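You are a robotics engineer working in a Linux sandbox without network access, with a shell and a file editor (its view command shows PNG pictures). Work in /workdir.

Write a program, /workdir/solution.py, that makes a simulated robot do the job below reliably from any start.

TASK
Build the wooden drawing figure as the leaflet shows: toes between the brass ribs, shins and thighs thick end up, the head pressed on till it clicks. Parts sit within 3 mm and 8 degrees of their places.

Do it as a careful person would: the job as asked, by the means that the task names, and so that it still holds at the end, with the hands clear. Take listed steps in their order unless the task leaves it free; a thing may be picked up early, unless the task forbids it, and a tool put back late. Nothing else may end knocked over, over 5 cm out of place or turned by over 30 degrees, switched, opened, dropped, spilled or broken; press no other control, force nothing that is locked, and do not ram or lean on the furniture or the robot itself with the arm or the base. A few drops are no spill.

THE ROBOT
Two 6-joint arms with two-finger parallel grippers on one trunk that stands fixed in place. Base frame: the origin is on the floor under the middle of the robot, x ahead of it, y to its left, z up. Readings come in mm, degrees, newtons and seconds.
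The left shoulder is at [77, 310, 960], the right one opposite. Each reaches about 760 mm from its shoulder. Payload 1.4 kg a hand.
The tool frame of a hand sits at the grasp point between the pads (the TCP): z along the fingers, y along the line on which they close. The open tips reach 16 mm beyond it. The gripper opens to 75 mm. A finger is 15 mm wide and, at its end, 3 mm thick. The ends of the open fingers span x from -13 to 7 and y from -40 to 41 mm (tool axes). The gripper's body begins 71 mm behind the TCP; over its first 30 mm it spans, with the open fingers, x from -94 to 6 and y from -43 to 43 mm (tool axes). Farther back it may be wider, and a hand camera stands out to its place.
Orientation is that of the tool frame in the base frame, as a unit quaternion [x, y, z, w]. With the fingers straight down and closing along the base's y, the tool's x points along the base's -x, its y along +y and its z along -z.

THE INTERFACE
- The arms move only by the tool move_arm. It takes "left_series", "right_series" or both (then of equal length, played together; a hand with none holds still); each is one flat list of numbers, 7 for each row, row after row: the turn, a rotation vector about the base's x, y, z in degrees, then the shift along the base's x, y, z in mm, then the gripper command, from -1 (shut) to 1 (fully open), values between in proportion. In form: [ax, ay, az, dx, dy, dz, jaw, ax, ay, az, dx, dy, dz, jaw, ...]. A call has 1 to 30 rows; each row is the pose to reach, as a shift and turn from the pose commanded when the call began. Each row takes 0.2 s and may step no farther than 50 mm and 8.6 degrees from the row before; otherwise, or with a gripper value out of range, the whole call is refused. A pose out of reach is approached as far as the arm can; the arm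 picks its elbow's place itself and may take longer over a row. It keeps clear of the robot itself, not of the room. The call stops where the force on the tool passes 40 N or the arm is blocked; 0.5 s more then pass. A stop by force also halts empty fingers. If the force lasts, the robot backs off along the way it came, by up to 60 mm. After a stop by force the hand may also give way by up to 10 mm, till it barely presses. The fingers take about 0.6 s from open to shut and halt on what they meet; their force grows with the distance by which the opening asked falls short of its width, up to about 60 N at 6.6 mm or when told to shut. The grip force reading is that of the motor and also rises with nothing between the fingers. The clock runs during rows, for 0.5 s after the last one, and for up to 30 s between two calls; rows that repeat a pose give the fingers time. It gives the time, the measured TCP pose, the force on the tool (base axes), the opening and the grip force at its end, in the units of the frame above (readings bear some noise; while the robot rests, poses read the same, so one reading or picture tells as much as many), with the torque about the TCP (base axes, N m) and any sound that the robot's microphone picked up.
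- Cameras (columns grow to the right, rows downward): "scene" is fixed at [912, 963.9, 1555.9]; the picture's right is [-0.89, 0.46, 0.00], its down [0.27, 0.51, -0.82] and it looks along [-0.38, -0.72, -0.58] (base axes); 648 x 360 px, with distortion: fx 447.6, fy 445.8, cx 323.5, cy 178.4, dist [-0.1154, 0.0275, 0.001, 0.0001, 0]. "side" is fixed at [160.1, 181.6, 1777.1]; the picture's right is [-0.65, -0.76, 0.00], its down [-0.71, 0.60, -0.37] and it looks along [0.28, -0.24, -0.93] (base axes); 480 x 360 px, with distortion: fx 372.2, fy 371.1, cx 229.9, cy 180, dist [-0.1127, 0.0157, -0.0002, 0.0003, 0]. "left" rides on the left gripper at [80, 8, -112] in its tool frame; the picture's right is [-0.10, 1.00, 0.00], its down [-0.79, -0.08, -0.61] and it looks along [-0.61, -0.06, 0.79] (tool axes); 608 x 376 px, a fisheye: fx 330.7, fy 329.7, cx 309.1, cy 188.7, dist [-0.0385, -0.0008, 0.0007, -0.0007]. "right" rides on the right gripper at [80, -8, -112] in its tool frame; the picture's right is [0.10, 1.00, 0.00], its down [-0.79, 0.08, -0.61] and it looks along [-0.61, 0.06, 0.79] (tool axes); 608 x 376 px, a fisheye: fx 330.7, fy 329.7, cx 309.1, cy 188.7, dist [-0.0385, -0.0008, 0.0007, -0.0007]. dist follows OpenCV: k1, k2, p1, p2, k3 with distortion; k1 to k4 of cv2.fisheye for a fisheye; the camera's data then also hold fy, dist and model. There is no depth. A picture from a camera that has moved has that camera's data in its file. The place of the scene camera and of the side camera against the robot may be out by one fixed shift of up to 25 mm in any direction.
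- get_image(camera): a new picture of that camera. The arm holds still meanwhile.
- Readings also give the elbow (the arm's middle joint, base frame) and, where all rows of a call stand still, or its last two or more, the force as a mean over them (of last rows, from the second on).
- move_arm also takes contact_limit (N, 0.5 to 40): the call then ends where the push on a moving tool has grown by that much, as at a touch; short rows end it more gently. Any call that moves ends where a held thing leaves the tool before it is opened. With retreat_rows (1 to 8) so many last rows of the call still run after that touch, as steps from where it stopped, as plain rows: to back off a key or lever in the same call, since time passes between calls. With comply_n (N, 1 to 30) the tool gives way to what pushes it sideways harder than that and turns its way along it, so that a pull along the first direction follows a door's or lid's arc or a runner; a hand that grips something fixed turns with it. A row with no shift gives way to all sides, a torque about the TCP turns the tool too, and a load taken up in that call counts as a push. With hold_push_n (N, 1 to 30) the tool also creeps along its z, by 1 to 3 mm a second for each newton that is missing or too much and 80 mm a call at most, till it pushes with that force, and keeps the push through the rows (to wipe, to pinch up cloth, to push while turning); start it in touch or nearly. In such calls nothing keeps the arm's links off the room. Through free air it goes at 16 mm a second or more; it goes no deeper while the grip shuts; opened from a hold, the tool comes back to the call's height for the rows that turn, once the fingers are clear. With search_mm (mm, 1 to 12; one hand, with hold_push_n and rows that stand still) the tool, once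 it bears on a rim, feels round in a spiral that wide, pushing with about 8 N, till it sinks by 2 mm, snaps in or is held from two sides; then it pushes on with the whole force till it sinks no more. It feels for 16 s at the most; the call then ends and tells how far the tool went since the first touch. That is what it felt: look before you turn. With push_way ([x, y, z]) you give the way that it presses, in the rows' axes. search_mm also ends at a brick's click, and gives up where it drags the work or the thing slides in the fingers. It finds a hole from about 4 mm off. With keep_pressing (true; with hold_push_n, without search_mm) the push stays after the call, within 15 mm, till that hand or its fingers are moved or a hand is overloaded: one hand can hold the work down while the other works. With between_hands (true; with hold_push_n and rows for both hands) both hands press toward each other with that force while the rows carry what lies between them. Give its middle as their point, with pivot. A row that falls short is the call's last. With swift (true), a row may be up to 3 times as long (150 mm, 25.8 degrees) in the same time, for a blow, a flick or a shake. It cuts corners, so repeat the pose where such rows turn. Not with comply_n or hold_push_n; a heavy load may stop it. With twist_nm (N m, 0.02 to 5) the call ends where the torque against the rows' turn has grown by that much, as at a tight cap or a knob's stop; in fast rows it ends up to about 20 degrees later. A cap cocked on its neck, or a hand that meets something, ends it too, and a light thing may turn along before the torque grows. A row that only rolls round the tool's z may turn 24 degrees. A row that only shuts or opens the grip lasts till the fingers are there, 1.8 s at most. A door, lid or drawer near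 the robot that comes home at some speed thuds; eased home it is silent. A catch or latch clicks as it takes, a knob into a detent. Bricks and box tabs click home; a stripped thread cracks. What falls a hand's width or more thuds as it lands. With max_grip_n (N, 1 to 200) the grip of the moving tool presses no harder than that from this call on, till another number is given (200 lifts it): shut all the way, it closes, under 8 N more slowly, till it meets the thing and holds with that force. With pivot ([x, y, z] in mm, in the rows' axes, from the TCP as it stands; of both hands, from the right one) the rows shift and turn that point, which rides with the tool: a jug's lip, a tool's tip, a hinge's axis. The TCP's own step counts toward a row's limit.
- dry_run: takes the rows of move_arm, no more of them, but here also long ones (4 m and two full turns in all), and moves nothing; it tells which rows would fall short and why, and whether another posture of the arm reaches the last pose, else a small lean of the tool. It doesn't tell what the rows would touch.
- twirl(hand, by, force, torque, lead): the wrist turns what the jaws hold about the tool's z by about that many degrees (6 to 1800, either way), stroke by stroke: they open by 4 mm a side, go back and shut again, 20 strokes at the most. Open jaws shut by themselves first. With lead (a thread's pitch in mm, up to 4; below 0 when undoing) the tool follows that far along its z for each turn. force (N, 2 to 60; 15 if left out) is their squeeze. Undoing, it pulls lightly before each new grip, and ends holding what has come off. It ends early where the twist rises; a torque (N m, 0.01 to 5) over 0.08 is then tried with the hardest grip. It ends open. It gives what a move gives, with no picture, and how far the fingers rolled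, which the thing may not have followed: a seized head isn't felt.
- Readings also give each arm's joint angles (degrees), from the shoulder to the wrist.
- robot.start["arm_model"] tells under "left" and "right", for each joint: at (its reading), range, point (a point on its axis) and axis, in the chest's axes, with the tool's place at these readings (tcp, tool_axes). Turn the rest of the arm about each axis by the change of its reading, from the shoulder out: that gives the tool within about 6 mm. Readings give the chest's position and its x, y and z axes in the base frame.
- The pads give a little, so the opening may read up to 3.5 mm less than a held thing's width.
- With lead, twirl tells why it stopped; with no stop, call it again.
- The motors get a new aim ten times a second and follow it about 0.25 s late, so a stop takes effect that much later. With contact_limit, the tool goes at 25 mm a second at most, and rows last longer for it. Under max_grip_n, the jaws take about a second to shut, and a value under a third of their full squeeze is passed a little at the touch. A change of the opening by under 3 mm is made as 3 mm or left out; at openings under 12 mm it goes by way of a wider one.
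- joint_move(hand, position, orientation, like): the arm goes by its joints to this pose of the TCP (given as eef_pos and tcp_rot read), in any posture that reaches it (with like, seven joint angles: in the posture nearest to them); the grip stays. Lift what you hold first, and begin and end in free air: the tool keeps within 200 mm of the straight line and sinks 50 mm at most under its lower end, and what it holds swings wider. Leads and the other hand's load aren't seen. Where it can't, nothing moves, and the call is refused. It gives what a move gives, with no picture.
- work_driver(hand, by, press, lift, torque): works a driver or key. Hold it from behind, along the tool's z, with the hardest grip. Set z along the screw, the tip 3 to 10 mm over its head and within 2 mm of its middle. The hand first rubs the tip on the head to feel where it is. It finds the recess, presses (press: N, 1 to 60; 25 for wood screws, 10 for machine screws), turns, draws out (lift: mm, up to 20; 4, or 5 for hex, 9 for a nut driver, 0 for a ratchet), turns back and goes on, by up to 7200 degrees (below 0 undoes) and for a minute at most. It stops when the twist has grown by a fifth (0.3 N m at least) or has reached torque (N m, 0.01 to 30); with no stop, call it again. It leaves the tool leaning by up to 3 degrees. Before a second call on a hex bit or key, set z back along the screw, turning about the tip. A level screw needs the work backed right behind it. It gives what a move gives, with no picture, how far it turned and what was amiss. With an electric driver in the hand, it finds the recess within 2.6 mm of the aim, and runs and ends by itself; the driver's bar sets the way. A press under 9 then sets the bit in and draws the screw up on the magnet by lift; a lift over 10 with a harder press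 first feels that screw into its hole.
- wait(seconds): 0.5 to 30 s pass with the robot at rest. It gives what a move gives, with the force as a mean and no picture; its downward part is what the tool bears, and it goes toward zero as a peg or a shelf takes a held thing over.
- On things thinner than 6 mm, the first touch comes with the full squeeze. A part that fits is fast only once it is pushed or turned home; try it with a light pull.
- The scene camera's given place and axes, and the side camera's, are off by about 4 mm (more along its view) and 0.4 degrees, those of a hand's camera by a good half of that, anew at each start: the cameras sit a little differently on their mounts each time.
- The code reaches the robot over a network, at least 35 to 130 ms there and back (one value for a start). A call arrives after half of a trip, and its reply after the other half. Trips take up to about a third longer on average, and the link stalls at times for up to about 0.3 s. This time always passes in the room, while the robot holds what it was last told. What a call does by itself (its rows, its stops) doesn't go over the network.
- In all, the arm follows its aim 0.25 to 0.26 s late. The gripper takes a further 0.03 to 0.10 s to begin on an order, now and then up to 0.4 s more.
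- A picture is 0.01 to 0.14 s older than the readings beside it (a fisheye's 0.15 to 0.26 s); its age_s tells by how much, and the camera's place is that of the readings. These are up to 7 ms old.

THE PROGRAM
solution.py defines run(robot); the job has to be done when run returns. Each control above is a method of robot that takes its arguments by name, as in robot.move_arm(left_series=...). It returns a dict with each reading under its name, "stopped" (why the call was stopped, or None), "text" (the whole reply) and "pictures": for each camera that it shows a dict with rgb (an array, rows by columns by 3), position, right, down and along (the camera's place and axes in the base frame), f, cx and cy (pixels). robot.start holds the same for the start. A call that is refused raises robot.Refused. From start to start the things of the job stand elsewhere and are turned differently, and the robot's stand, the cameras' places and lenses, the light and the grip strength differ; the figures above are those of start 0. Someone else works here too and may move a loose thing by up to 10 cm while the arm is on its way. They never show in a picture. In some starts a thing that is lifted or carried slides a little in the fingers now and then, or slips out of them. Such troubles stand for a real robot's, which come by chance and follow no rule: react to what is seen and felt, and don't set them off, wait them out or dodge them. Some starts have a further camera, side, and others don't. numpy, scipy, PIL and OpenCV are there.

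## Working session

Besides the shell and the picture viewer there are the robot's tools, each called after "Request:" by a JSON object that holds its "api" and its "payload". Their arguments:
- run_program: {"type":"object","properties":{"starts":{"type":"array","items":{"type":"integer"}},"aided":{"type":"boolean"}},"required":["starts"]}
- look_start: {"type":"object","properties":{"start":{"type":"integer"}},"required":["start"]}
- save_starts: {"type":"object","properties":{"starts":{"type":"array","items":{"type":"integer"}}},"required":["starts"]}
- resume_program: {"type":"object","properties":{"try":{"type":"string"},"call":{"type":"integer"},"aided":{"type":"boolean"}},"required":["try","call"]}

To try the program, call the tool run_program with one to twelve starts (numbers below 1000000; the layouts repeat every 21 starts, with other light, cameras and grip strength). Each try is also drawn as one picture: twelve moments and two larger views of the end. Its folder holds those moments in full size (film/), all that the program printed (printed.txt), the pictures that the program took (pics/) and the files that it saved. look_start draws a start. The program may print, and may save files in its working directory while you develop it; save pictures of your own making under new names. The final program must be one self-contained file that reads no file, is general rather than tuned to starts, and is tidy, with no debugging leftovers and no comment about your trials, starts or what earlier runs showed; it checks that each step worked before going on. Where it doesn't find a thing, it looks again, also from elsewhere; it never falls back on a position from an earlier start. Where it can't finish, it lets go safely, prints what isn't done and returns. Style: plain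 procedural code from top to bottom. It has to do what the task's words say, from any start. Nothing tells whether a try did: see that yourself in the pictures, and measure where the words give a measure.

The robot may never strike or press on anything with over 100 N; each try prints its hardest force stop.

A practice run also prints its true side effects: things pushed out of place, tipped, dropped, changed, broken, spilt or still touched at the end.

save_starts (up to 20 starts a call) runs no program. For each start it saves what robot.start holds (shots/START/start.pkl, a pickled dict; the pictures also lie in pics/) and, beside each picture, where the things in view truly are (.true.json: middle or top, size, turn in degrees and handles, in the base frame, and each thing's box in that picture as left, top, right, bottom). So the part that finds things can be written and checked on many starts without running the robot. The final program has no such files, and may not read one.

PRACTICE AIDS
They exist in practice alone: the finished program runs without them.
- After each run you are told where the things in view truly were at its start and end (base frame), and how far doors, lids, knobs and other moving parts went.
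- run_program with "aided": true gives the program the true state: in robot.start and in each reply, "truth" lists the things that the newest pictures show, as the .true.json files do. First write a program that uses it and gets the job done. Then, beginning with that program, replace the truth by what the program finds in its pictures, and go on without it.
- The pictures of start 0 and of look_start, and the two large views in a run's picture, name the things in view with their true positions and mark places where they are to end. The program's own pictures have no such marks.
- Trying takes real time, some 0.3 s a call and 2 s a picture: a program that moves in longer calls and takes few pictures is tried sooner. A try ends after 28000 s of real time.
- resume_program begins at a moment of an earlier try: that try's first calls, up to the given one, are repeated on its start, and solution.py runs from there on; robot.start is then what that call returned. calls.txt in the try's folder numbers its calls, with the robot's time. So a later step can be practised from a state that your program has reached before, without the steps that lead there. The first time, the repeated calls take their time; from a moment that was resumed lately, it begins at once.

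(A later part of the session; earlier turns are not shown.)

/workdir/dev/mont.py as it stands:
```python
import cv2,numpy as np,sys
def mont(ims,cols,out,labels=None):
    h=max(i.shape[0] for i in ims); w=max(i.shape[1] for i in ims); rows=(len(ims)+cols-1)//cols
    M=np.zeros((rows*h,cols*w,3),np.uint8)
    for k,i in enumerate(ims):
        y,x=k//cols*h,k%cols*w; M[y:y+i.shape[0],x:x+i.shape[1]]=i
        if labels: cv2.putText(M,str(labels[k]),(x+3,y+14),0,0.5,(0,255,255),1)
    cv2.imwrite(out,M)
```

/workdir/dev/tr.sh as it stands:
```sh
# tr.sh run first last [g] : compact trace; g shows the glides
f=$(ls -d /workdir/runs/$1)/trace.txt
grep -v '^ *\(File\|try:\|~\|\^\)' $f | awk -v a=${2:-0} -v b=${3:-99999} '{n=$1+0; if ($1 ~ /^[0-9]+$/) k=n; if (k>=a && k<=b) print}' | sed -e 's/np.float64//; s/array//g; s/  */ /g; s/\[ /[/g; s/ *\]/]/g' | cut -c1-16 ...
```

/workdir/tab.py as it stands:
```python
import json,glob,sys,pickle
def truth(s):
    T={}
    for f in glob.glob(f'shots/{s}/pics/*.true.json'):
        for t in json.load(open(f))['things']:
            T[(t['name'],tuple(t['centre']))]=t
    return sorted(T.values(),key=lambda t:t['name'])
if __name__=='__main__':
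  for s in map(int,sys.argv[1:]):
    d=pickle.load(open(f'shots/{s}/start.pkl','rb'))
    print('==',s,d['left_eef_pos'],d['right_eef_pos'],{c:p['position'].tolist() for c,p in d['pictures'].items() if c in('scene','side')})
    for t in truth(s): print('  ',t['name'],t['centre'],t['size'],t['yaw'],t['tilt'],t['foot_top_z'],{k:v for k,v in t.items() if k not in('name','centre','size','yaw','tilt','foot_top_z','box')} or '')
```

```bash
cd /workdir; cat src/i_work.py; cat dev/tap.py
```

```text
# ---------------------------------------------------------------- taking, setting down, threading and pressing

SQUEEZE = 45


def draw_off(arm, item):
    """Sets a gripped part straight on its pin or rod and draws it off in short pulls. The soft arm yields aslant, so each pull aims that way
    to give an upright force. Where the part binds, it is let down again."""
    hand, height, binds = hand_pose(arm), 0, 0
    lever = levers(links(arm, joints_now(arm)), item.T[:3, 3])[:, :3]
    slant = lever.T * (GIVE + FLEX) @ lever @ UP
    while height < item.rise - HOVER:
        aim = pose(4 * slant / slant[2]) @ raised(straightened(item, hand), height)
        lag = -glide(arm, aim, raised(aim, 6), pace=3, free=False)[2]
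        height, binds = height + 10 - lag, binds + max(lag - 4.5, 0)
        if binds > 7:
            glide(arm, hand, pace=3, free=False)
            raise Mishap(f"the {item.kind} binds in this grip")


def take(world, plan):
    arm, item, hand, way = plan.arm, plan.item, plan.start, way_off(plan.item.kind, plan.grip, plan.start)
    distance = item.rise if way is UP else RISE
    park(world, other_arm(world, arm))
    set_jaws(arm, plan.grip.width + SLACK)
    go(world, arm, joints_for(arm, pose(distance * way) @ hand))
    view, before, earlier, item.views = photograph(arm), middle(item), item.views, None
    seen = fit([[item]], [aligned(view, [item], standing(world), 6)] + earlier, standing(world), doubt=(1, 1, 1, 0.1, 0.1, 2), drift=1)[0]
    require(agreement([item], [seen], standing(world)) > 0.3, f"the {item.kind} has moved")
    item.T = pose(carry(view.hand @ inv(seen.hand), middle(item)) - middle(item)) @ item.T
    hand = pose(middle(item) - before) @ hand
    note_way_out(arm, hand, distance, way)
    close_in(arm, pose(5 * way) @ hand, 1.5, way)
    require(norm(glide(arm, hand, pace=3)) < 6, f"the hand met something beside the {item.kind}")
    set_jaws(arm, 0, max_grip_n=SQUEEZE)
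    arm.gripped, item.in_hand = plan.grip.width, pose((0, -(inv(hand_pose(arm)) @ hand)[1, 3], 0)) @ inv(hand_pose(arm)) @ item.T
    require(max(plan.grip.width - 5, 1.5) < arm.width < plan.grip.width + 2, f"the {item.kind} isn't gripped as planned")
    if on_pin(item):
        draw_off(arm, item)
    note_way_out(arm, hand, item.rise)
    arm.held, arm.gripped, item.grip, item.lay, item.troubles, item.rise, item.seat = item, arm.width, plan.grip, item.T, 0, RISE, None
    world.loose, world.vacated = without_item(world.loose, item), world.vacated + [middle(item)]
    withdraw(arm)


def has_slipped(arm):
    return arm.width < 0.35 * arm.gripped


def let_go(plan, slack=SLACK):
    arm, way = plan.arm, way_off(plan.item.kind, plan.grip, plan.end)
    require(not has_slipped(arm), f"the {plan.item.kind} has slipped out", Lost)
    set_jaws(arm, plan.grip.width + slack)
    arm.held, plan.item.lay = None, None
    if way is not UP:
        note_way_out(arm, hand_pose(arm), RISE, way)


def set_down(world, plan):
    arm, item, hand = plan.arm, plan.item, plan.end
    go(world, arm, joints_for(arm, raised(hand, RISE)))
    note_way_out(arm, hand, RISE)
    glide(arm, raised(hand, 10))
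    glide(arm, raised(hand, -1), pace=3)
    let_go(plan)
    item.T, item.moves = hand @ item.in_hand, item.moves + 1
    world.loose.append(item)
    withdraw(arm)


def sight_in(world, plan):
    """Measures the held part and what it goes on with both cameras. Gives the hand's pose at the seat, and the part's way from there."""
    arm, item, seat, helper, own = plan.arm, plan.item, plan.seat, other_arm(world, plan.arm), photograph(plan.arm)
    require(not has_slipped(arm), f"the {item.kind} has slipped out", Lost)
    item.T = own.hand @ item.in_hand
    views = look_twice(world, helper, item, [own], carry(seat_pose(world, seat), lattice((-3, 3), (-3, 3), seat.lift - np.array([-1, 5, 10]))))
    park(world, helper)
    require(fit_hold(world, item, seat, views) > 0.3, f"the {item.kind} isn't seen in the hand")
    goal = nearest_fit(item, seat_pose(world, seat))
    return goal @ inv(item.in_hand), (item.T - goal)[:3, 3]


def as_planned(plan, hand):
    return norm((hand - plan.end)[:3, 3]) < 10 and norm(turn_of(hand @ inv(plan.end))) < 10


def onto_tip(world, arm, hand):
    """Lowers the held part past the hand's pose at the tip; where it is blocked, tries again a little to the side."""
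    for aim in (hand, pose(np.r_[world.dice.normal(0, 0.6, 2), 0]) @ hand):
        close_in(arm, raised(aim, 2.5), 1)
        glide(arm, raised(aim, -4), pace=3)
        if glide(arm, raised(aim, -10), pace=3)[2] < 6.5:
            return
        glide(arm, raised(hand_pose(arm), 8))
    glide(arm, raised(hand, HOVER))


def thread(world, plan):
    """Puts the held part on its rod or pin. Tells whether it did; it doesn't where the part lies in the hand otherwise than planned."""
    arm, item, lift, hand = plan.arm, plan.item, plan.seat.lift, plan.end
    go(world, arm, joints_for(arm, raised(hand, lift + HOVER)))
    note_way_out(arm, hand, lift + HOVER)
    for attempt in range(5):
        hand, off = sight_in(world, plan)
        if off[2] < lift - 4 and norm(off[:2]) < 4:
            break
        require(attempt < 4, f"the {item.kind} doesn't go on")
        withdraw(arm)
        if not as_planned(plan, hand):
            return False
        note_way_out(arm, hand, lift + HOVER)
        onto_tip(world, arm, raised(hand, lift))
    for height in np.arange(plan.stop + 0.5, off[2], 30)[::-1]:
        if glide(arm, raised(hand, height))[2] > 5:
            break
    let_go(plan)
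    return True


def press_on(world, plan):
    """Presses the held head onto the neck till it is heard to click. Tells whether it did, as thread does."""
    arm = plan.arm
    for force in (20, 26, 30):
        go(world, arm, joints_for(arm, raised(plan.end, HOVER)))
        note_way_out(arm, plan.end, RISE)
        for attempt in range(4):
            hand, off = sight_in(world, plan)
            if not as_planned(plan, hand):
                return False
            if attempt and norm(off[:2]) < 0.7 + 0.4 * attempt:
                break
            close_in(arm, raised(hand, 4), 0.7)
        glide(arm, raised(hand, -1), pace=3)
        rest, neck = arm.aim, seat_pose(world, plan.seat)[:3, 3]
        pressing = bear_down(arm, rest, neck, np.r_[np.linspace(0, force, 12), force, force])
        clicked = any(word in arm.reply.get("heard", "") for word in ("snap", "click"))
        if pressing:
            bear_down(arm, rest, neck, np.r_[np.linspace(force, 0, 8), 0, 0])
        if clicked:
            let_go(plan, 30)
            return True
    raise Mishap("the head doesn't click")


def check_seat(world, item):
    """Makes sure that a part has sunk into its seat. One that hasn't counts as loose again."""
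    arm, seat, views = nearest_arm(world, item), item.seat, []
    park(world, other_arm(world, arm))
    set_jaws(arm, 75)
    for heights in ([0], np.arange(0, seat.lift + 1, 3)):
        views = fit_figure(world, seat, look_twice(world, arm, item, views), 0.7)[1]
        goal = nearest_fit(item, seat_pose(world, seat))
        poses = raised(goal, heights)[:, None] @ spin("z", [0] if item.kind in ROUND else np.arange(-60, 61, 10))
        item.T = search(item.kind, poses, without(views, standing(world, item)), 1, 4)
        item.views = fit([[item]], views, standing(world), doubt=(2, 2, 2, 5, 5, 8), drift=0.3)[-2:]
        seen, height, turn = agreement([item], item.views, standing(world)) > 0.3, item.T[2, 3] - goal[2, 3], turn_of(item.T @ inv(nearest_fit(item, goal)))
        straight = item.kind in ROUND or abs(turn[2]) < 8 and norm(turn[:2]) < (9 if item.kind == "arm" else 4.5)
        if seen and (height < 4 and straight or item.kind == "head"):
            item.T, item.views = item.T if item.kind in BASES else goal, None
            return
        item.T, found = goal, item.T
    world.built = without_item(world.built, item)
    require(seen, f"the {item.kind} isn't in its seat", Lost)
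    item.T, item.rise = found, max(seat.lift + HOVER - height, RISE)
    world.loose.append(item)
    raise Mishap(f"the {item.kind} doesn't sit right")


def count_as_built(world, item, seat):
    item.T, item.seat = nearest_fit(item, seat_pose(world, seat)), seat
    world.built.append(item)


# ---------------------------------------------------------------- deciding what to do next

def best_plan(world, item, seats, detours):
    """The cheapest plan to one of the seats, counting what the other seat will cost the part's twin."""
    twins, choices = [other for other in without_item(world.loose, item) if other.kind == item.kind not in ROUND], []
    for seat in seats:
        if plan := plan_move(world, item, seat, detours):
            rest = [plan_move(world, twin, other, 0) for twin in twins for other in without_item(seats, seat)]
            choices.append((plan.cost + sum(then.cost if then else 20 for then in rest), plan))
    return min(choices, key=lambda choice: choice[0])[1] if choices else None


def examined(world, item):
    if not item.views:
        examine(world, item)
    return item


def plan_for_held(world, item, seats):
    """The held part goes on to its seat if it can and hasn't failed to twice; else it goes back on the table."""
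    onward = seats if item.kind == seats[0].kind else []
    plan = item.troubles < 2 and (best_plan(world, item, onward, 0) or best_plan(world, item, onward, 1)) or plan_move(world, item, None, 0)
    if not plan:
        item.in_hand, item.troubles = inv(item.grip.T), -1
    return plan


def plan_ahead(world):
    """A move that an upper part needs before the figure grows too tall to reach past."""
    for step in STEPS[6:8] + STEPS[9:]:
        later = foreseen(world, step)
        for item in [item for item in world.loose if item.kind == step[0].kind and item.moves < 3]:
            if not plan_move(later, examined(world, item), step[0], 0):
                if plan := plan_move(world, item, step[0], 1, later) or plan_move(world, item, step[0], 2, later):
                    return plan
    return None


def plan_for_loose(world, seats):
    """The plan for the part that gets to one of these seats with the fewest stops, else for a neighbour that is in its way."""
    items = sorted((item for item in world.loose if item.kind == seats[0].kind), key=lambda item: item.seat is None)
    require(items, f"no {seats[0].kind} is to be seen", Lost)
    items = items[:1] if items[0].seat else items
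    for detours in range(3):
        for item in items:
            if plan := best_plan(world, examined(world, item), seats, detours):
                return plan
    for item in [item for item in items if not plan_move(world, item, None, 0)]:
        for other in sorted(without_item(world.loose, item), key=lambda other: norm(middle(other) - middle(item)))[:4]:
            if plan_move(changed(world, loose=without_item(world.loose, other)), item, None, 0):
                if plan := plan_move(world, examined(world, other), None, 0):
                    return plan
    return None


def advance(world, seats):
    """Brings a part to one of these seats, or at least nearer to that."""
    if in_hands(world):
        plan = plan_for_held(world, in_hands(world)[0], seats)
    else:
        plan = seats[0].kind == "pelvis" and plan_ahead(world) or plan_for_loose(world, seats)
    require(plan, f"no grip gets a {seats[0].kind} to its place")
    if not plan.arm.held:
        take(world, plan)
    if not plan.seat:
        set_down(world, plan)
    elif (thread if plan.seat.lift else press_on)(world, plan):
        count_as_built(world, plan.item, plan.seat)
        withdraw(plan.arm)
        check_seat(world, plan.item)
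        world.setbacks = 0


# ---------------------------------------------------------------- the job

def first_look(robot):
    arms = [new_arm(robot, name) for name in ("left", "right")]
    views = survey(arms)
    calibrate(arms, views)
    world = SimpleNamespace(arms=arms, mats=level(arms, views), stand=thing("stand", np.eye(4)), fixed=[], built=[], loose=[], vacated=[], refuted=[],
                            setbacks=0, lost=False, dice=np.random.default_rng(0))
    world.table = world.mats[0].T[2, 3]
    world.leaflets = find_leaflets(world, views)
    take_stock(world, views)
    return world


def look_again(world):
    """Looks the whole table over from new places, keeping off all places to which the figure may have been moved."""
    top, views = max(carry(item.T, item.form.corners)[:, 2].max() for item in [world.stand] + world.built), []
    wary = changed(world, fixed=world.fixed + as_things([(shape([lathe((world.table, 125), (top, 125))], step=12), pose((*world.stand.T[:2, 3], 0)))]))
    for arm in world.arms:
        if not arm.held:
            set_jaws(arm, 75)
        for q in for_side(arm, SURVEY):
            q = q + world.dice.normal(0, (4, 3, 3, 4, 4, 6), (12, 6))
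            q = q[freedom(arm, q) > 1]
            way = next((way for goal in q[travel_room(wary, arm, q) > 12][:2] if (way := route(wary, arm, goal)) is not None), None)
            if way is not None:
                require(follow(arm, way), f"the {arm.name} arm was stopped")
                views.append(photograph(arm))
        park(wary, arm)
    take_stock(world, views)


def recover(world):
    """After a setback: takes the hands clear, and looks for what is lost."""
    fallen = []
    for arm in world.arms:
        take_readings(arm, arm.robot.wait(seconds=0.5))
        if arm.held and has_slipped(arm):
            arm.held.T, arm.held.lay, world.lost = hand_pose(arm) @ arm.held.in_hand, None, True
            fallen, arm.held = [arm.held], None
        if arm.held:
            arm.held.troubles += 1
        withdraw(arm)
    for arm in sorted(world.arms, key=lambda arm: arm.held is not None):
        park(world, arm)
    for item in fallen:
        for seat in open_seats(world):
            if seat.kind == item.kind != "head" and norm((seat_pose(world, seat) - item.T)[:2, 3]) < 6:
                count_as_built(world, item, seat)
                check_seat(world, item)
                world.lost = False
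    if world.lost:
        look_again(world)
        world.lost = False


def build(world):
    """Works through the leaflet's steps, and sees at the end that the arms are still in place."""
    for _ in range(40):
        if not open_seats(world):
            for item in [item for item in world.built if item.kind == "arm"]:
                check_seat(world, item)
            return
        advance(world, open_seats(world))
    raise Mishap("the work gets no further")


def clear_hands(world):
    for arm in world.arms:
        if arm.held and not has_slipped(arm) and (plan := plan_move(world, arm.held, None, 0)):
            set_down(world, plan)
    for arm in world.arms:
        park(world, arm)


def run(robot):
    world, troubles = first_look(robot), (Mishap, robot.Refused, ValueError)
    for _ in range(25):
        try:
            if world.setbacks:
                recover(world)
            build(world)
            break
        except troubles as trouble:
            print("Setback:", trouble)
            world.setbacks += 1
            world.lost |= isinstance(trouble, Lost) or world.setbacks % 3 == 0
            if world.setbacks > 8:
                break
    try:
        clear_hands(world)
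    except troubles as trouble:
        print("The hands aren't clear:", trouble)
    missing = [seat.kind for step in STEPS for seat in step if all(item.seat is not seat for item in world.built)]
    print("Not done: " + ", ".join(missing) + " not in place." if missing else "The figure is built.")


import pickle as _pickle, time as _time, traceback as _tb, os as _os
np.set_printoptions(precision=1, suppress=True, linewidth=200)
class _TooLong(Exception): pass
class _Tap:
    def __init__(s, r):
        s.r = r; s.start = r.start; s.Refused = r.Refused; s.log = [('start', {}, s.slim(r.start))]
    def slim(s, r):
        return {**r, 'pictures': {c: {k: v for k, v in p.items() if k != 'rgb'} for c, p in r.get('pictures', {}).items()}}
    def __getattr__(s, name):
        def call(**k):
            if len(s.log) > 2600: raise _TooLong()
            try: r = getattr(s.r, name)(**k)
            except s.Refused as e:
                s.log.append((name, k, str(e))); raise
            s.log.append((name, k, s.slim(r)))
            if name != 'get_image':
                odd = [l for l in r['text'].split('\n') if any(w in l.lower() for w in ('sound', 'heard', 'click', 'thud', 'short by', 'stopped', 'left the'))]
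                if r['stopped'] or odd: _say('   !!', r['stopped'], ' / '.join(odd)[:200])
            return r
        return call
_OUT = open('trace.txt', 'w'); _CPU = {}
def _say(*a): print('%4d' % len(TAP.log), *a, file=_OUT, flush=True)
def _crop(v, items, others, X, half, size=200):
    z = unit(X - v.T[:3, 3]); x = unit(np.cross(z, UP)); y = np.cross(z, x); g = np.linspace(-half, half, size)
    im = cv2.remap(np.ascontiguousarray(v.rgb[..., ::-1]), project(v, X + g[None, :, None] * x + g[:, None, None] * y).astype(np.float32), None, cv2.INTER_CUBIC)
    for it in items:
        D = outline_of([it], v, others)[0] - v.T[:3, 3]; D = D / (D @ z)[:, None] * norm(X - v.T[:3, 3])
        for a, b in zip(D @ x, D @ y):
            if abs(a) < half and abs(b) < half: cv2.circle(im, (int(round((a / half + 1) / 2 * (size - 1) * 4)), int(round((b / half + 1) / 2 * (size - 1) * 4))), 2, (255, 0, 255), -1, cv2.LINE_AA, 2)
    return im
def _wrap(name, after=None, before=None):
    f = globals()[name]
    def g(*a, **k):
        if before: before(*a, **k)
        t = _time.process_time()
        try: r = f(*a, **k)
        finally: _CPU[name] = _CPU.get(name, 0) + _time.process_time() - t
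        if after: after(r, *a, **k)
        return r
    globals()[name] = g
def _pitch(T): return np.degrees(np.arccos(np.clip(-T[2, 2], -1, 1))) * (1 if T[2, 0] < 0 else -1)
_agreement = agreement
def _conf(r, group, views, others):
    import sys
    fr = sys._getframe(2); who = fr.f_code.co_name; world = fr.f_locals['world']; item = group[0]
    _say(f'  {who} {item.kind} conf {r:.2f}', item.T[:3, 3], 'tilt %.1f hd %.1f' % (angle(item.T[:3, 2], UP), heading_of(item.T)), [round(100 * _agreement(group, [v], others)) for v in views], fr.f_locals['scores'].round() if 'scores' in fr.f_locals else '')
    held = [a.held for a in world.arms if a.held]
    if who != 'fit_figure' or r < 0.35:
        its = group + ([b for b in [world.stand] + world.built if b.kind in ('stand', 'pelvis', 'chest') and b is not item] if who in ('fit_hold', 'check_seat') else [])
        X = middle(item) - (8 * UP if held else 0)
        cv2.imwrite('v%04d_%s_%s.jpg' % (len(TAP.log), who, item.kind), np.hstack([_crop(v, its, others, X, max(item.form.radius * 1.1, 14) + (14 if held else 4)) for v in views]), [1, 92])
def _slim(world):
    import copy
    memo = {id(a.robot): None for a in world.arms}
    for f in list(FORMS.values()) + list(FINGERS.values()) + [PALM, CAMERA]: memo[id(f)] = None
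    for a in world.arms: memo[id(a.reply)] = None
    memo[id(world.marks)] = world.marks.astype(np.float16)
    for st in STEPS:
        for k, se in enumerate(st): memo[id(se)] = (next(n for n, x in enumerate(STEPS) if x is st), k)
    for it in world.loose + world.built + world.refuted + [a.held for a in world.arms if a.held]: memo[id(getattr(it, 'views', 0))] = None
    return copy.deepcopy(world, memo)
def _adv(world, seats, *a):
    _say('== advance', seats[0].kind, len(seats)); _pickle.dump(_slim(world), open('w%04d.pkl' % (len(TAP.log) - 1), 'wb'))
_wrap('agreement', _conf)
_RAW = []
def _case(world, item, seat, views):
    _pickle.dump((_slim(world), [(n, k) for n, st in enumerate(STEPS) for k, se in enumerate(st) if se is seat][0], [{k: x for k, x in vars(v).items() if k in ('rgb', 'T', 'hand', 'width', 'f', 'centre', 'dist', 'free')} for v in views]), open('h%04d_%s.pkl' % (len(TAP.log), item.kind), 'wb'))
_wrap('fit_hold', before=_case)
_wrap('advance', before=_adv)
_wrap('take', before=lambda w, p: _say(f' take {p.item.kind} {p.arm.name} pitch {_pitch(p.start):.0f}>{_pitch(p.end):.0f} w {p.grip.width} stop {p.stop:.0f} cost {p.cost:.1f}', 'seat' if p.seat else 'REST', p.end[:3, 3]),
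      after=lambda r, w, p: _say('  width %.1f' % p.arm.width))
_wrap('glide', lambda r, arm, *P, **k: _say('   glide to z %.1f miss' % P[-1][2, 3], r))
def _si(world, p): world._old = p.item.in_hand
_wrap('sight_in', before=_si, after=lambda r, w, p: _say('  in hand', carry(p.item.in_hand, p.item.form.middle) - carry(w._old, p.item.form.middle), turn_of(p.item.in_hand @ inv(w._old)), 'off', r[1] - p.seat.lift * UP, turn_of(p.item.T @ inv(r[0] @ p.item.in_hand))))
_wrap('check_seat', lambda r, w, it: _say('  SEAT', it.kind))
_wrap('recover', before=lambda w: _say('== recover'))
_wrap('take_stock', lambda r, w, v: _say('  STOCK', len(v), w.stand.T[:3, 3], round(heading_of(w.stand.T)), [(i.kind, *middle(i)[:2].round().astype(int).tolist(), round(getattr(i, 'score', 0))) for i in w.loose]))
_wrap('set_down', before=lambda w, p: _say(' set_down', p.arm.name, p.end[:3, 3]))
_wrap('press_on', before=lambda w, p: _say(f' press {p.arm.name} pitch {_pitch(p.end):.0f}'))
_wrap('thread', before=lambda w, p: _say(f' thread {p.item.kind} {p.arm.name} pitch {_pitch(p.end):.0f} stop {p.stop:.0f}'))
_print = print
def print(*a, **k):
    _print(*a, **k)
    if not k: _say('** PRINT', *a)
for _n in ('route', 'look', 'fit', 'search', 'plan_move', 'first_look', 'photograph'): _wrap(_n)
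_run = run
def run(robot):
    global TAP
    TAP = _Tap(robot); t = _time.time()
    try: _run(TAP)
    except Exception: _say(_tb.format_exc()); print(_tb.format_exc()[-300:])
    import resource; _say('mem', resource.getrusage(resource.RUSAGE_SELF).ru_maxrss // 1024)
    _pickle.dump(TAP.log, open('log.pkl', 'wb')); _say('real %.0f cpu %.0f' % (_time.time() - t, _time.process_time()), {k: round(v) for k, v in _CPU.items()})
def _load(robot, path):
    global WORLD
    WORLD = w = _pickle.load(open(path, 'rb'))
    for it in w.mats + w.leaflets + w.fixed + [w.stand] + w.built + w.loose + [a.held for a in w.arms if a.held]: it.form = FORMS[it.kind]
    for it in w.built + w.loose: it.seat = it.seat and STEPS[it.seat[0]][it.seat[1]]
    w.marks = np.float32(w.marks)
    for it in w.refuted: it.form = FORMS[it.kind]
    for a in w.arms: a.robot = robot; a.reply = robot.start
    return w
```

```bash
cd /workdir; sh dev/tr.sh 034_start17 | tail -120
```

```text
 809 STOCK 28 [463.9 5.2 724.5] 109 [('arm', 547, -233, 0), ('arm', 543, -301, 0), ('chest', 388, -339, 50), ('head', 553, -176, 26), ('pelvis', 426, -443, 51), ('wa
 809 == advance ball 1
 809 ** PRINT Setback: no grip gets a ball to its place
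 809 == recover
 811 == advance ball 1
 811 thread ball left pitch 48 stop 4
 821 fit_figure stand conf 0.57 [463.6 3.9 724.7] tilt 0.5 hd 107.4 [57, 59, 52] 
 821 fit_hold ball conf 0.60 [464.1 -13.4 927.3] tilt 165.0 hd -176.7 [58, 53, 43] [30. 41.]
 821 in hand [0.3 0. -4.] [-7.7 -10.9 7.2] off [-4.4 -1.9 15.6] [11.2 -10. 0.]
 821 == advance ball 1
 821 thread ball left pitch 38 stop 4
 832 fit_figure stand conf 0.55 [463.3 3.5 724.8] tilt 0.6 hd 107.8 [53, 63, 50] 
 832 fit_hold ball conf 0.58 [469.4 -11. 926.4] tilt 179.0 hd -173.7 [58, 43, 39] [34. 36.]
 832 in hand [-0.2 -0.1 0.3] [-2.6 -0.6 -2.] off [0.8 0.7 14.3] [0.9 -0.2 0.]
 846 fit_figure stand conf 0.59 [462.8 3.8 724.8] tilt 0.4 hd 108.0 [56, 65, 57] 
 846 fit_hold ball conf 0.52 [469.4 -12.3 902.1] tilt 174.8 hd -175.1 [52, 42, 39] [25. 29.]
 846 in hand [0.9 -0.2 -0.1] [-0.1 5.6 0.7] off [0.9 -0.6 -9.8] [0.1 5.2 0.]
 857 fit_figure stand conf 0.65 [462.5 3.6 725.4] tilt 0.2 hd 108.0 [65, 65] 
 857 check_seat ball conf 0.68 [468.2 -13.6 879.2] tilt 174.7 hd -178.1 [72, 49] 
 857 SEAT ball
 857 == advance pelvis 1
 864 examine waist conf 0.63 [345.7 63.2 723.5] tilt 1.9 hd 1.5 [64, 59] 
 872 examine chest conf 0.59 [387.6 -337.1 734.2] tilt 0.3 hd 90.4 [65, 51] 
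 878 examine head conf 0.69 [555.3 -194.8 746.9] tilt 88.3 hd -173.3 [72, 61] 
 884 examine pelvis conf 0.58 [425.6 -443. 724.5] tilt 0.1 hd -179.8 [62, 54] 
 884 take pelvis right pitch 54>54 w 4.8 stop 0 cost 1.0 seat [458.2 2.3 935.7]
 889 take pelvis conf 0.54 [425.8 -443. 723.8] tilt 0.0 hd 179.9 [54] 
 895 width 3.8
 895 thread pelvis right pitch 54 stop 0
 905 fit_figure stand conf 0.37 [462.5 4. 726.2] tilt 0.2 hd 107.9 [45, 43, 24] 
 905 fit_hold pelvis conf 0.52 [464.8 3.9 904.9] tilt 2.6 hd -69.6 [63, 46, 31] [83. 250.]
 905 in hand [6.1 0.1 6.2] [-2.4 -3.1 -1.5] off [1.7 -0.6 3.7] [0.8 -2.5 2.8]
 927 fit_figure stand conf 0.46 [461.7 3.5 725.6] tilt 0.3 hd 108.6 [49, 42, 47] 
 927 fit_hold pelvis conf 0.58 [463. 5. 895.2] tilt 0.5 hd -73.3 [60, 55, 55] [245. 244.]
 927 in hand [0. 0. -0.1] [0.7 -0.6 0.6] off [-0.5 1.3 -5.3] [0.2 -0.4 -2.3]
 938 fit_figure stand conf 0.55 [462.2 4.1 724.4] tilt 0.1 hd 108.2 [53, 54] 
 938 check_seat pelvis conf 0.55 [462.6 4.5 878.3] tilt 0.1 hd -72.1 [52, 57] 
 938 SEAT pelvis
 938 == advance waist 1
 938 take waist right pitch 48>48 w 26 stop 8 cost 1.9 seat [455.4 -0.3 923.1]
 944 take waist conf 0.64 [345.5 63.3 723.2] tilt 0.0 hd 1.5 [64] 
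 950 width 24.6
 950 thread waist right pitch 48 stop 8
 961 fit_figure pelvis conf 0.62 [463. 3.9 876.3] tilt 0.1 hd -70.2 [67, 58, 55] 
 961 fit_hold waist conf 0.61 [458.5 2.1 993.9] tilt 1.9 hd -20.1 [62, 55, 48] [49. 65.]
 961 in hand [-2.4 0.1 -1.2] [6.1 0.8 4.9] off [-5. -2.1 14.5] [-1.5 1.3 0.]
 976 fit_figure pelvis conf 0.55 [462.4 3.4 879.8] tilt 0.1 hd -69.8 [59, 44, 53] 
 976 fit_hold waist conf 0.55 [463.4 3.4 969.8] tilt 2.0 hd -26.9 [52, 57, 42] [67. 80.]
 976 in hand [0.3 0.2 -0.] [5.9 -1.7 3.9] off [0.4 -0.6 -12.] [-0.3 -1.9 -0.]
 988 fit_figure pelvis conf 0.56 [463.3 5.3 878.5] tilt 0.1 hd -71.4 [57, 53] 
 988 check_seat waist conf 0.58 [464.6 5.4 906.1] tilt 1.9 hd -32.0 [57, 55] 
 988 SEAT waist
 988 == advance chest 1
 988 take chest right pitch 60>60 w 12.2 stop 0 cost 4.6 seat [461.3 -4.9 985.9]
 993 take chest conf 0.51 [387.9 -336.9 733.] tilt 0.0 hd 90.6 [51] 
 999 width 11.8
 999 thread chest right pitch 60 stop 0
1009 fit_figure pelvis conf 0.56 [462.2 4.7 879.9] tilt 0.3 hd -76.3 [59, 49, 57] 
1009 fit_hold chest conf 0.52 [460.1 0.9 988.9] tilt 1.2 hd 108.8 [53, 45, 54] [268. 280.]
1009 in hand [-0.3 0.1 -0.7] [-0.1 0.1 -0.3] off [-1.9 -3.9 7.2] [-0.8 0.9 7.2]
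1027 fit_figure pelvis conf 0.58 [461.7 4.2 880.1] tilt 0.5 hd -79.8 [64, 48, 59] 
1027 fit_hold chest conf 0.51 [461.9 5.6 970.1] tilt 0.4 hd 101.8 [48, 54, 52] [303. 301.]
1027 in hand [0.1 -0.2 0.] [0.3 -0.1 -0.3] off [0.8 0.6 -11.2] [0.2 -0.3 2.5]
1041 fit_figure pelvis conf 0.39 [463.3 5.9 879.5] tilt 0.8 hd -75.2 [42, 21] 
1041 check_seat chest conf 0.56 [463.4 5.6 922.4] tilt 0.5 hd 99.1 [58, 53] 
1041 SEAT chest
1041 == advance arm 2
1050 examine arm conf 0.60 [545.4 -247.3 850.4] tilt 4.5 hd 87.6 [52, 68] 
1050 take arm right pitch 44>48 w 21.6 stop 0 cost 3.6 seat [457.3 41.2 961.8]
1055 take arm conf 0.46 [545.2 -247.2 850.3] tilt 4.5 hd 87.7 [46] 
1064 width 19.7
1064 thread arm right pitch 48 stop 0
1075 fit_figure chest conf 0.50 [461.5 5. 923.1] tilt 0.8 hd 99.4 [55, 44, 47] 
1075 fit_hold arm conf 0.45 [455.7 46.1 980.6] tilt 0.8 hd 100.1 [43, 37, 54] [113. 130.]
1075 in hand [-1.1 -0.2 0.1] [0. -1. -1.1] off [1. 0.2 11.1] [0.7 0.2 1.3]
1089 fit_figure chest conf 0.42 [461.3 6.3 922.9] tilt 0.9 hd 99.4 [39, 49, 43] 
1089 fit_hold arm conf 0.36 [455.4 44.7 965.4] tilt 2.7 hd 103.4 [11, 29, 43] [60. 107.]
1089 in hand [-3. -0.4 -6.1] [-1.5 1. -5.1] off [0.4 -1.1 -5.4] [-0.8 -2.6 4.7]
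1100 fit_figure chest conf 0.53 [462.6 5.9 922.6] tilt 0.4 hd 97.5 [47, 56] 
1100 check_seat arm conf 0.47 [457.1 46.6 954.1] tilt 3.2 hd 95.0 [39, 54] 
1100 SEAT arm
1100 == advance arm 1
1107 examine arm conf 0.50 [545.1 -286.3 851.3] tilt 4.3 hd -95.8 [46, 54] 
1107 take arm right pitch -35>-30 w 12.9 stop 0 cost 3.6 seat [470.9 -59.1 922.2]
1111 take arm conf 0.67 [545.1 -286.4 851.4] tilt 4.3 hd -94.6 [67] 
1123 width 12.2
1123 thread arm right pitch -30 stop 0
1134 fit_figure chest conf 0.52 [462.7 5.4 923.7] tilt 0.4 hd 97.6 [65, 49, 42] 
1134 fit_hold arm conf 0.56 [465.2 -35.6 985.4] tilt 1.9 hd -80.1 [61, 51, 49] [241. 225.]
1134 in hand [-0.3 -0.1 -0.3] [1.4 -1.5 -0.3] off [-2.8 -0.1 14.4] [-1.8 0.6 2.]
1148 fit_figure chest conf 0.50 [462.2 5.2 923.9] tilt 0.6 hd 97.3 [67, 40, 49] 
1148 fit_hold arm conf 0.57 [467.7 -35.4 959.] tilt 0.4 hd -82.9 [61, 47, 54] [226. 225.]
1148 in hand [-0.3 -0. 0.4] [-0.8 -0.1 0.4] off [0.2 -0.4 -12.5] [-0.1 -0.4 -0.6]
1159 fit_figure chest conf 0.49 [462.3 5.2 923.4] tilt 0.7 hd 95.4 [60, 44] 
1159 check_seat arm conf 0.59 [466.7 -34.5 955.4] tilt 4.5 hd -83.5 [65, 52] 
1159 SEAT arm
1159 == advance head 1
1159 take head right pitch 6>90 w 26.8 stop 0 cost 1.2 seat [451.7 4.6 1001.3]
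1163 take head conf 0.72 [555.3 -195. 746.4] tilt 88.3 hd -173.0 [72] 
1169 width 25.0
1169 press right pitch 90
1181 fit_figure chest conf 0.51 [462.7 4.5 924.] tilt 0.4 hd 96.5 [57, 39, 50] 
1181 fit_hold head conf 0.61 [460.3 5.7 997.3] tilt 0.3 hd 116.2 [54, 60, 66] [125. 126.]
1181 in hand [-0.5 0.4 1.9] [-5.6 0.6 0.1] off [-2.5 1.1 15.2] [-0.2 0.2 0.]
1193 fit_figure chest conf 0.48 [462.8 4.1 923.7] tilt 0.6 hd 97.6 [51, 43, 45] 
1193 fit_hold head conf 0.57 [462.7 4.3 984.3] tilt 1.2 hd 118.0 [57, 55, 47] [62. 60.]
1193 in hand [-0.1 -0. -0.1] [-1.9 -1.1 1.2] off [0.4 0.4 2.7] [1. -0.6 0.]
1195 !! stopped in row 14 (right hand): the arm was blocked; the commanded pose is now the measured one heard: snap / stopped in row 14 (right hand): the arm was blo
1206 fit_figure chest conf 0.48 [464.2 5.3 922.5] tilt 1.2 hd 97.5 [46, 50] 
1206 check_seat head conf 0.61 [461.6 4.8 982.1] tilt 3.6 hd 118.8 [61, 59] 
1206 SEAT head
1214 fit_figure chest conf 0.48 [463.1 5.9 922.6] tilt 1.0 hd 99.5 [48, 48] 
1214 check_seat arm conf 0.44 [457. 46.8 953.3] tilt 1.4 hd 101.5 [47, 39] 
1214 SEAT arm
1223 fit_figure chest conf 0.48 [462.3 5.1 923.4] tilt 0.6 hd 98.1 [44, 51] 
1223 check_seat arm conf 0.54 [467. -34.2 954.6] tilt 3.6 hd -82.1 [55, 53] 
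1223 SEAT arm
1224 ** PRINT The figure is built.
1224 mem 494
1224 real 1792 cpu 181 {'photograph': 8, 'search': 32, 'fit': 13, 'agreement': 1, 'take_stock': 38, 'first_look': 38, 'route': 47, 'look': 59, 'plan_move': 23, 'glid
```

```bash
cd /workdir; ls runs/034_start17 | grep -v '^v0\|^v1\|^h0\|^h1\|^w0\|^w1'; cat dev/vs.py; cat dev/rep.py
```

```text
calls.txt
film
film.png
log.pkl
pics
printed.txt
solution.py
trace.txt
import sys,glob,cv2,os
sys.path.insert(0,'/workdir/dev')
from mont import mont
d=glob.glob('/workdir/runs/'+sys.argv[1])[0]; fs=sorted(f for p in sys.argv[2:] for f in glob.glob(d+'/v'+p+'*.jpg'))
mont([cv2.imread(f) for f in fs],2 if len(fs)>1 else 1,'/tmp/v.png',[os.path.basename(f)[1:-4] for f in fs])
import sys,pickle,os,glob,json,time,importlib
import numpy as np, cv2
os.chdir('/workdir'); sys.path[:0]=['/workdir','/workdir/dev']
np.set_printoptions(precision=2,suppress=True,linewidth=200)
from mont import mont
from tab import truth
def build(files=None):
    import types
    src=''.join(open(f).read() for f in (files or sorted(glob.glob('src/*.py'))))
    path=f'/tmp/m{os.getpid()}.py'; open(path,'w').write(src); m=types.ModuleType('m'); sys.modules['m']=m; exec(compile(src,path,'exec'),m.__dict__); return m
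class Done(BaseException): pass
class Replay:
    class Refused(Exception): pass
    def __init__(s,run):
        s.dir=glob.glob(f'runs/{run}')[0]; s.log=pickle.load(open(s.dir+'/log.pkl','rb')); s.start=s.log[0][2]; s.i=0
        s.pics=sorted([f for f in glob.glob(s.dir+'/pics/*.png') if not os.path.basename(f).startswith('000')],key=lambda f:int(os.path.basename(f).split('_')[0])); s.np=0
    def __getattr__(s,name):
        if name.startswith('__'): raise AttributeError
        def call(**k):
            s.i+=1
            if s.i>=len(s.log) or s.log[s.i][0]!=name: raise Done(f'{s.i} {name}')
            r=s.log[s.i][2]
            if isinstance(r,str): raise s.Refused(r)
            if name=='get_image':
                c=k['camera']; f=s.pics[s.np]; s.np+=1
                if c not in f: raise Done(f'{s.i} camera')
                r={**r,'pictures':{c:{**r['pictures'][c],'rgb':np.ascontiguousarray(cv2.imread(f)[...,::-1])}}}
            return r
        return call
def overlay(m,v,items,X,half,size=300):
    z=m.unit(X-v.T[:3,3]); x=m.unit(np.cross(z,m.UP)); y=np.cross(z,x); g=np.linspace(-half,half,size)
    im=cv2.remap(np.ascontiguousarray(v.rgb[...,::-1]),m.project(v,X+g[None,:,None]*x+g[:,None,None]*y).astype(np.float32),None,cv2.INTER_CUBIC)
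    for form,T in items:
        P=m.outline(form,T,v)[0]; rim=np.ones(len(P)); D=P-v.T[:3,3]; D=D/(D@z)[:,None]*m.norm(X-v.T[:3,3])
        for a,b,r in zip(D@x,D@y,rim):
            if abs(a)<half and abs(b)<half: cv2.circle(im,(int(round((a/half+1)/2*(size-1)*4)),int(round((b/half+1)/2*(size-1)*4))),3,(255,0,255) if r else (255,255,0),-1,cv2.LINE_AA,2)
    return im
def top(m,v,z=730,res=1.,box=(200,900,-650,720)):
    X,Y=np.meshgrid(np.arange(box[1],box[0],-res),np.arange(box[3],box[2],-res),indexing='ij'); uv=m.project(v,np.dstack([X,Y,np.full_like(X,z)])).astype(np.float32)
    return cv2.remap(np.ascontiguousarray(v.rgb[...,::-1]),uv,None,cv2.INTER_LINEAR),cv2.remap(m.open_pixels(v),uv,None,cv2.INTER_NEAREST)
def load(m,s):
    arms,views,P=pickle.load(open(f'dev/cal{s}.pkl','rb'))
    for v in views: v.tones=m.tones(v.rgb); v.edges=m.edge_field(v.tones); v.free=m.open_pixels(v); v.fields={}; v.known=[]; v.other_hand=[]; v.arm.view=v
    return arms,views,P
KIND={'figure stand':'stand','large waist ball':'waist','small joint ball':'ball','wooden arm':'arm','wooden chest':'chest','wooden foot':'foot','wooden pelvis':'pelvis','wooden shin':'shin','wooden thigh':'thigh'}
def true_things(m,s):
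    out=[]
    for t in truth(s):
        k=KIND[t['name']]; f=m.FORMS[k]; T=m.pose(t['centre'])@m.spin('z',t['yaw'])@m.pose(-(f.corners.min(0)+f.corners.max(0))/2); it=m.thing(k,T); it.tilt=t['tilt']; it.c=np.array(t['centre']); it.yaw=t['yaw']; out.append(it)
    return out

def draw(m,v,items,k=1):
    im=cv2.resize(np.ascontiguousarray(v.rgb[...,::-1]),None,fx=k,fy=k,interpolation=cv2.INTER_CUBIC)
    for it in items:
        for p in m.outline_of([it],v,[])[1]: cv2.circle(im,tuple(int(round(c*4)) for c in (p+.5)*k-.5),2,(255,0,255),-1,cv2.LINE_AA,2)
    return np.ascontiguousarray(im[::-1,::-1])
def box_middle(m,it): return m.carry(it.T,(it.form.corners.min(0)+it.form.corners.max(0))/2)
def loaddet(m,s):
    arms,views,w,C=pickle.load(open(f'dev/det{s}.pkl','rb'))
    for v in views: v.tones=m.tones(v.rgb); v.edges=m.edge_field(v.tones); v.fields={}; v.known=[]; v.other_hand=[]; v.arm.view=v
    for it in C+w.mats+w.leaflets+[w.stand]: it.form=m.FORMS[it.kind]; it.margin=0.3
    TT=[x for x in true_things(m,s)]
    A=[(x.c[:2],box_middle(m,it)[:2]) for it in C for x in TT if x.kind==it.kind and x.kind in('thigh','shin','chest','pelvis','waist') and it.score>15 and m.norm((box_middle(m,it)-x.c)[:2])<40]
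    M=cv2.estimateAffinePartial2D(*map(np.array,zip(*A)))[0]
    for x in TT:
        c=np.r_[M@np.r_[x.c[:2],1],x.c[2]-730+w.table]; x.T=m.turned_about(x.c,(0,0,np.degrees(np.arctan2(M[1,0],M[0,0]))),c-x.c)@x.T; x.c0=x.c; x.c=c
    return arms,views,w,C,TT
def offline_world(m,s):
    arms,views,w,C,TT=loaddet(m,s); w.arms=arms; w.built=[]; w.loose=[]; w.fixed=[]; w.vacated=[]; w.marks=pickle.load(open(f"dev/marks{s}.pkl","rb"))
    for k in sorted(set(m.KIT)-{'arm'}): w.loose+=[c for c in C if c.kind==k][:m.KIT.count(k)]
    rack=[c for c in C if c.kind=='rack'][0]; w.fixed=[m.thing('holder',rack.T)]; w.loose+=[m.thing('arm',rack.T@T) for T in m.ON_RACK]
    for it in w.loose:
        x=min(TT,key=lambda x:m.norm(x.c-box_middle(m,it)))
        if x.kind==it.kind and x.tilt in(0,180): it.T=x.T; it.T[2,3]=m.surface(w,it.T[:2,3]) if it.kind!='foot' else it.T[2,3]
        elif it.kind!='arm':
            P=m.carry(it.T,it.form.corners); it.T=m.raised(it.T,(m.surface(w,P)-P[:,2]).max())
    for a in arms: a.read=m.for_side(a,m.HOME); a.held=None
    return w,views

def snapshot(m,run,n):
    d=glob.glob(f'runs/{run}')[0]; w=pickle.load(open(f'{d}/w{n:04d}.pkl','rb'))
    for it in w.mats + w.leaflets + w.fixed + [w.stand] + w.built + w.loose + w.refuted + [a.held for a in w.arms if a.held]: it.form = m.FORMS[it.kind]
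    for it in w.built + w.loose: it.seat = it.seat and m.STEPS[it.seat[0]][it.seat[1]]
    w.marks = np.float32(w.marks); return w
def views_between(m,run,w,a,b):
    R=Replay(run); out=[]; k=0
    for i,(name,kw,r) in enumerate(R.log):
        if name=='get_image':
            if a<=i<=b:
                arm=w.arms[kw['camera']=='right']; arm.robot=R; keep=(arm.read,arm.width); R.i,R.np=i-2,k; out.append(m.photograph(arm)); out[-1].call=i; arm.read,arm.width=keep
            k+=1
    return out
```

```bash
cd /workdir; ls runs; for r in runs/0*; do if grep -q "SEAT chest" $r/trace.txt 2>/dev/null; then echo "$r: $(grep -E 'fit_figure stand' $r/trace.txt | tail -1 | sed -E 's/.*hd ([-0-9.]+).*/stand \1/') | $(grep -E '(fit_figure|check_seat|fit_hold) (pelvis|chest)|SEAT (pelvis|waist|chest|arm|head)' $r/trace.txt | sed -E 's/^ *[0-9]+ +(fit_figure|check_seat|fit_hold) (.)[a-z]+ conf.*hd ([-0-9.]+).*/\1\2 \3/; s/^ *[0-9]+ +SEAT (.*)/[\1]/; s/fit_figure//; s/check_seat/*/; s/fit_hold/h/' | awk '{if (NF==2) {v=$2; if (v<0) v+=180; printf "%s%.0f ", $1, v} else printf "%s ", $0}')"; fi; done
```

```text
028_start0
028_start11
028_start14
028_start2
028_start5
028_start7
029_start0
029_start2
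029_start5
029_start7
030_start11
030_start15
030_start16
030_start5
030_start7
031_start11
031_start15
031_start5
031_start7
032_start11
032_start15
032_start5
032_start7
033_start15
033_start36
033_start5
034_start1
034_start17
034_start3
034_start4
034_start6
tmp
runs/029_start5: stand -86.8 | hp94 hp94 *p95 [pelvis] p96 p95 p96 [waist] p95 hc95 p97 hc96 p98 *c97 [chest] c97 c96 c95 c95 [arm] c95 c58 c57 
runs/029_start7: stand -75.5 | hp107 hp105 *p108 [pelvis] p112 p108 p107 [waist] p107 hc108 p108 hc106 p105 *c107 [chest] 
runs/034_start17: stand 108.2 | hp110 hp107 *p108 [pelvis] p110 p110 p109 [waist] p104 hc109 p100 hc102 p105 *c99 [chest] c99 c99 c98 [arm] c98 c97 c95 [arm] c96 c98 c98 [head] c100 [arm] c98 [arm] 
runs/034_start4: stand -118.0 | hp64 hp64 *p62 [pelvis] p64 p64 p62 [waist] p63 hc62 p66 hc63 p63 *c67 [chest] c66 c66 c67 [arm] c68 c68 c68 c68 [arm] c68 c68 c68 c68 [head] c67 c65 [arm] c67 c67 
runs/034_start6: stand -62.4 | hp114 hp116 *p116 [pelvis] p116 p118 p117 [waist] p120 hc116 p119 hc122 p117 *c119 [chest] c119 c120 c119 [arm] c119 c120 c122 [arm] c120 c120 c120 [head] c119 [arm] c121 [arm] 
```

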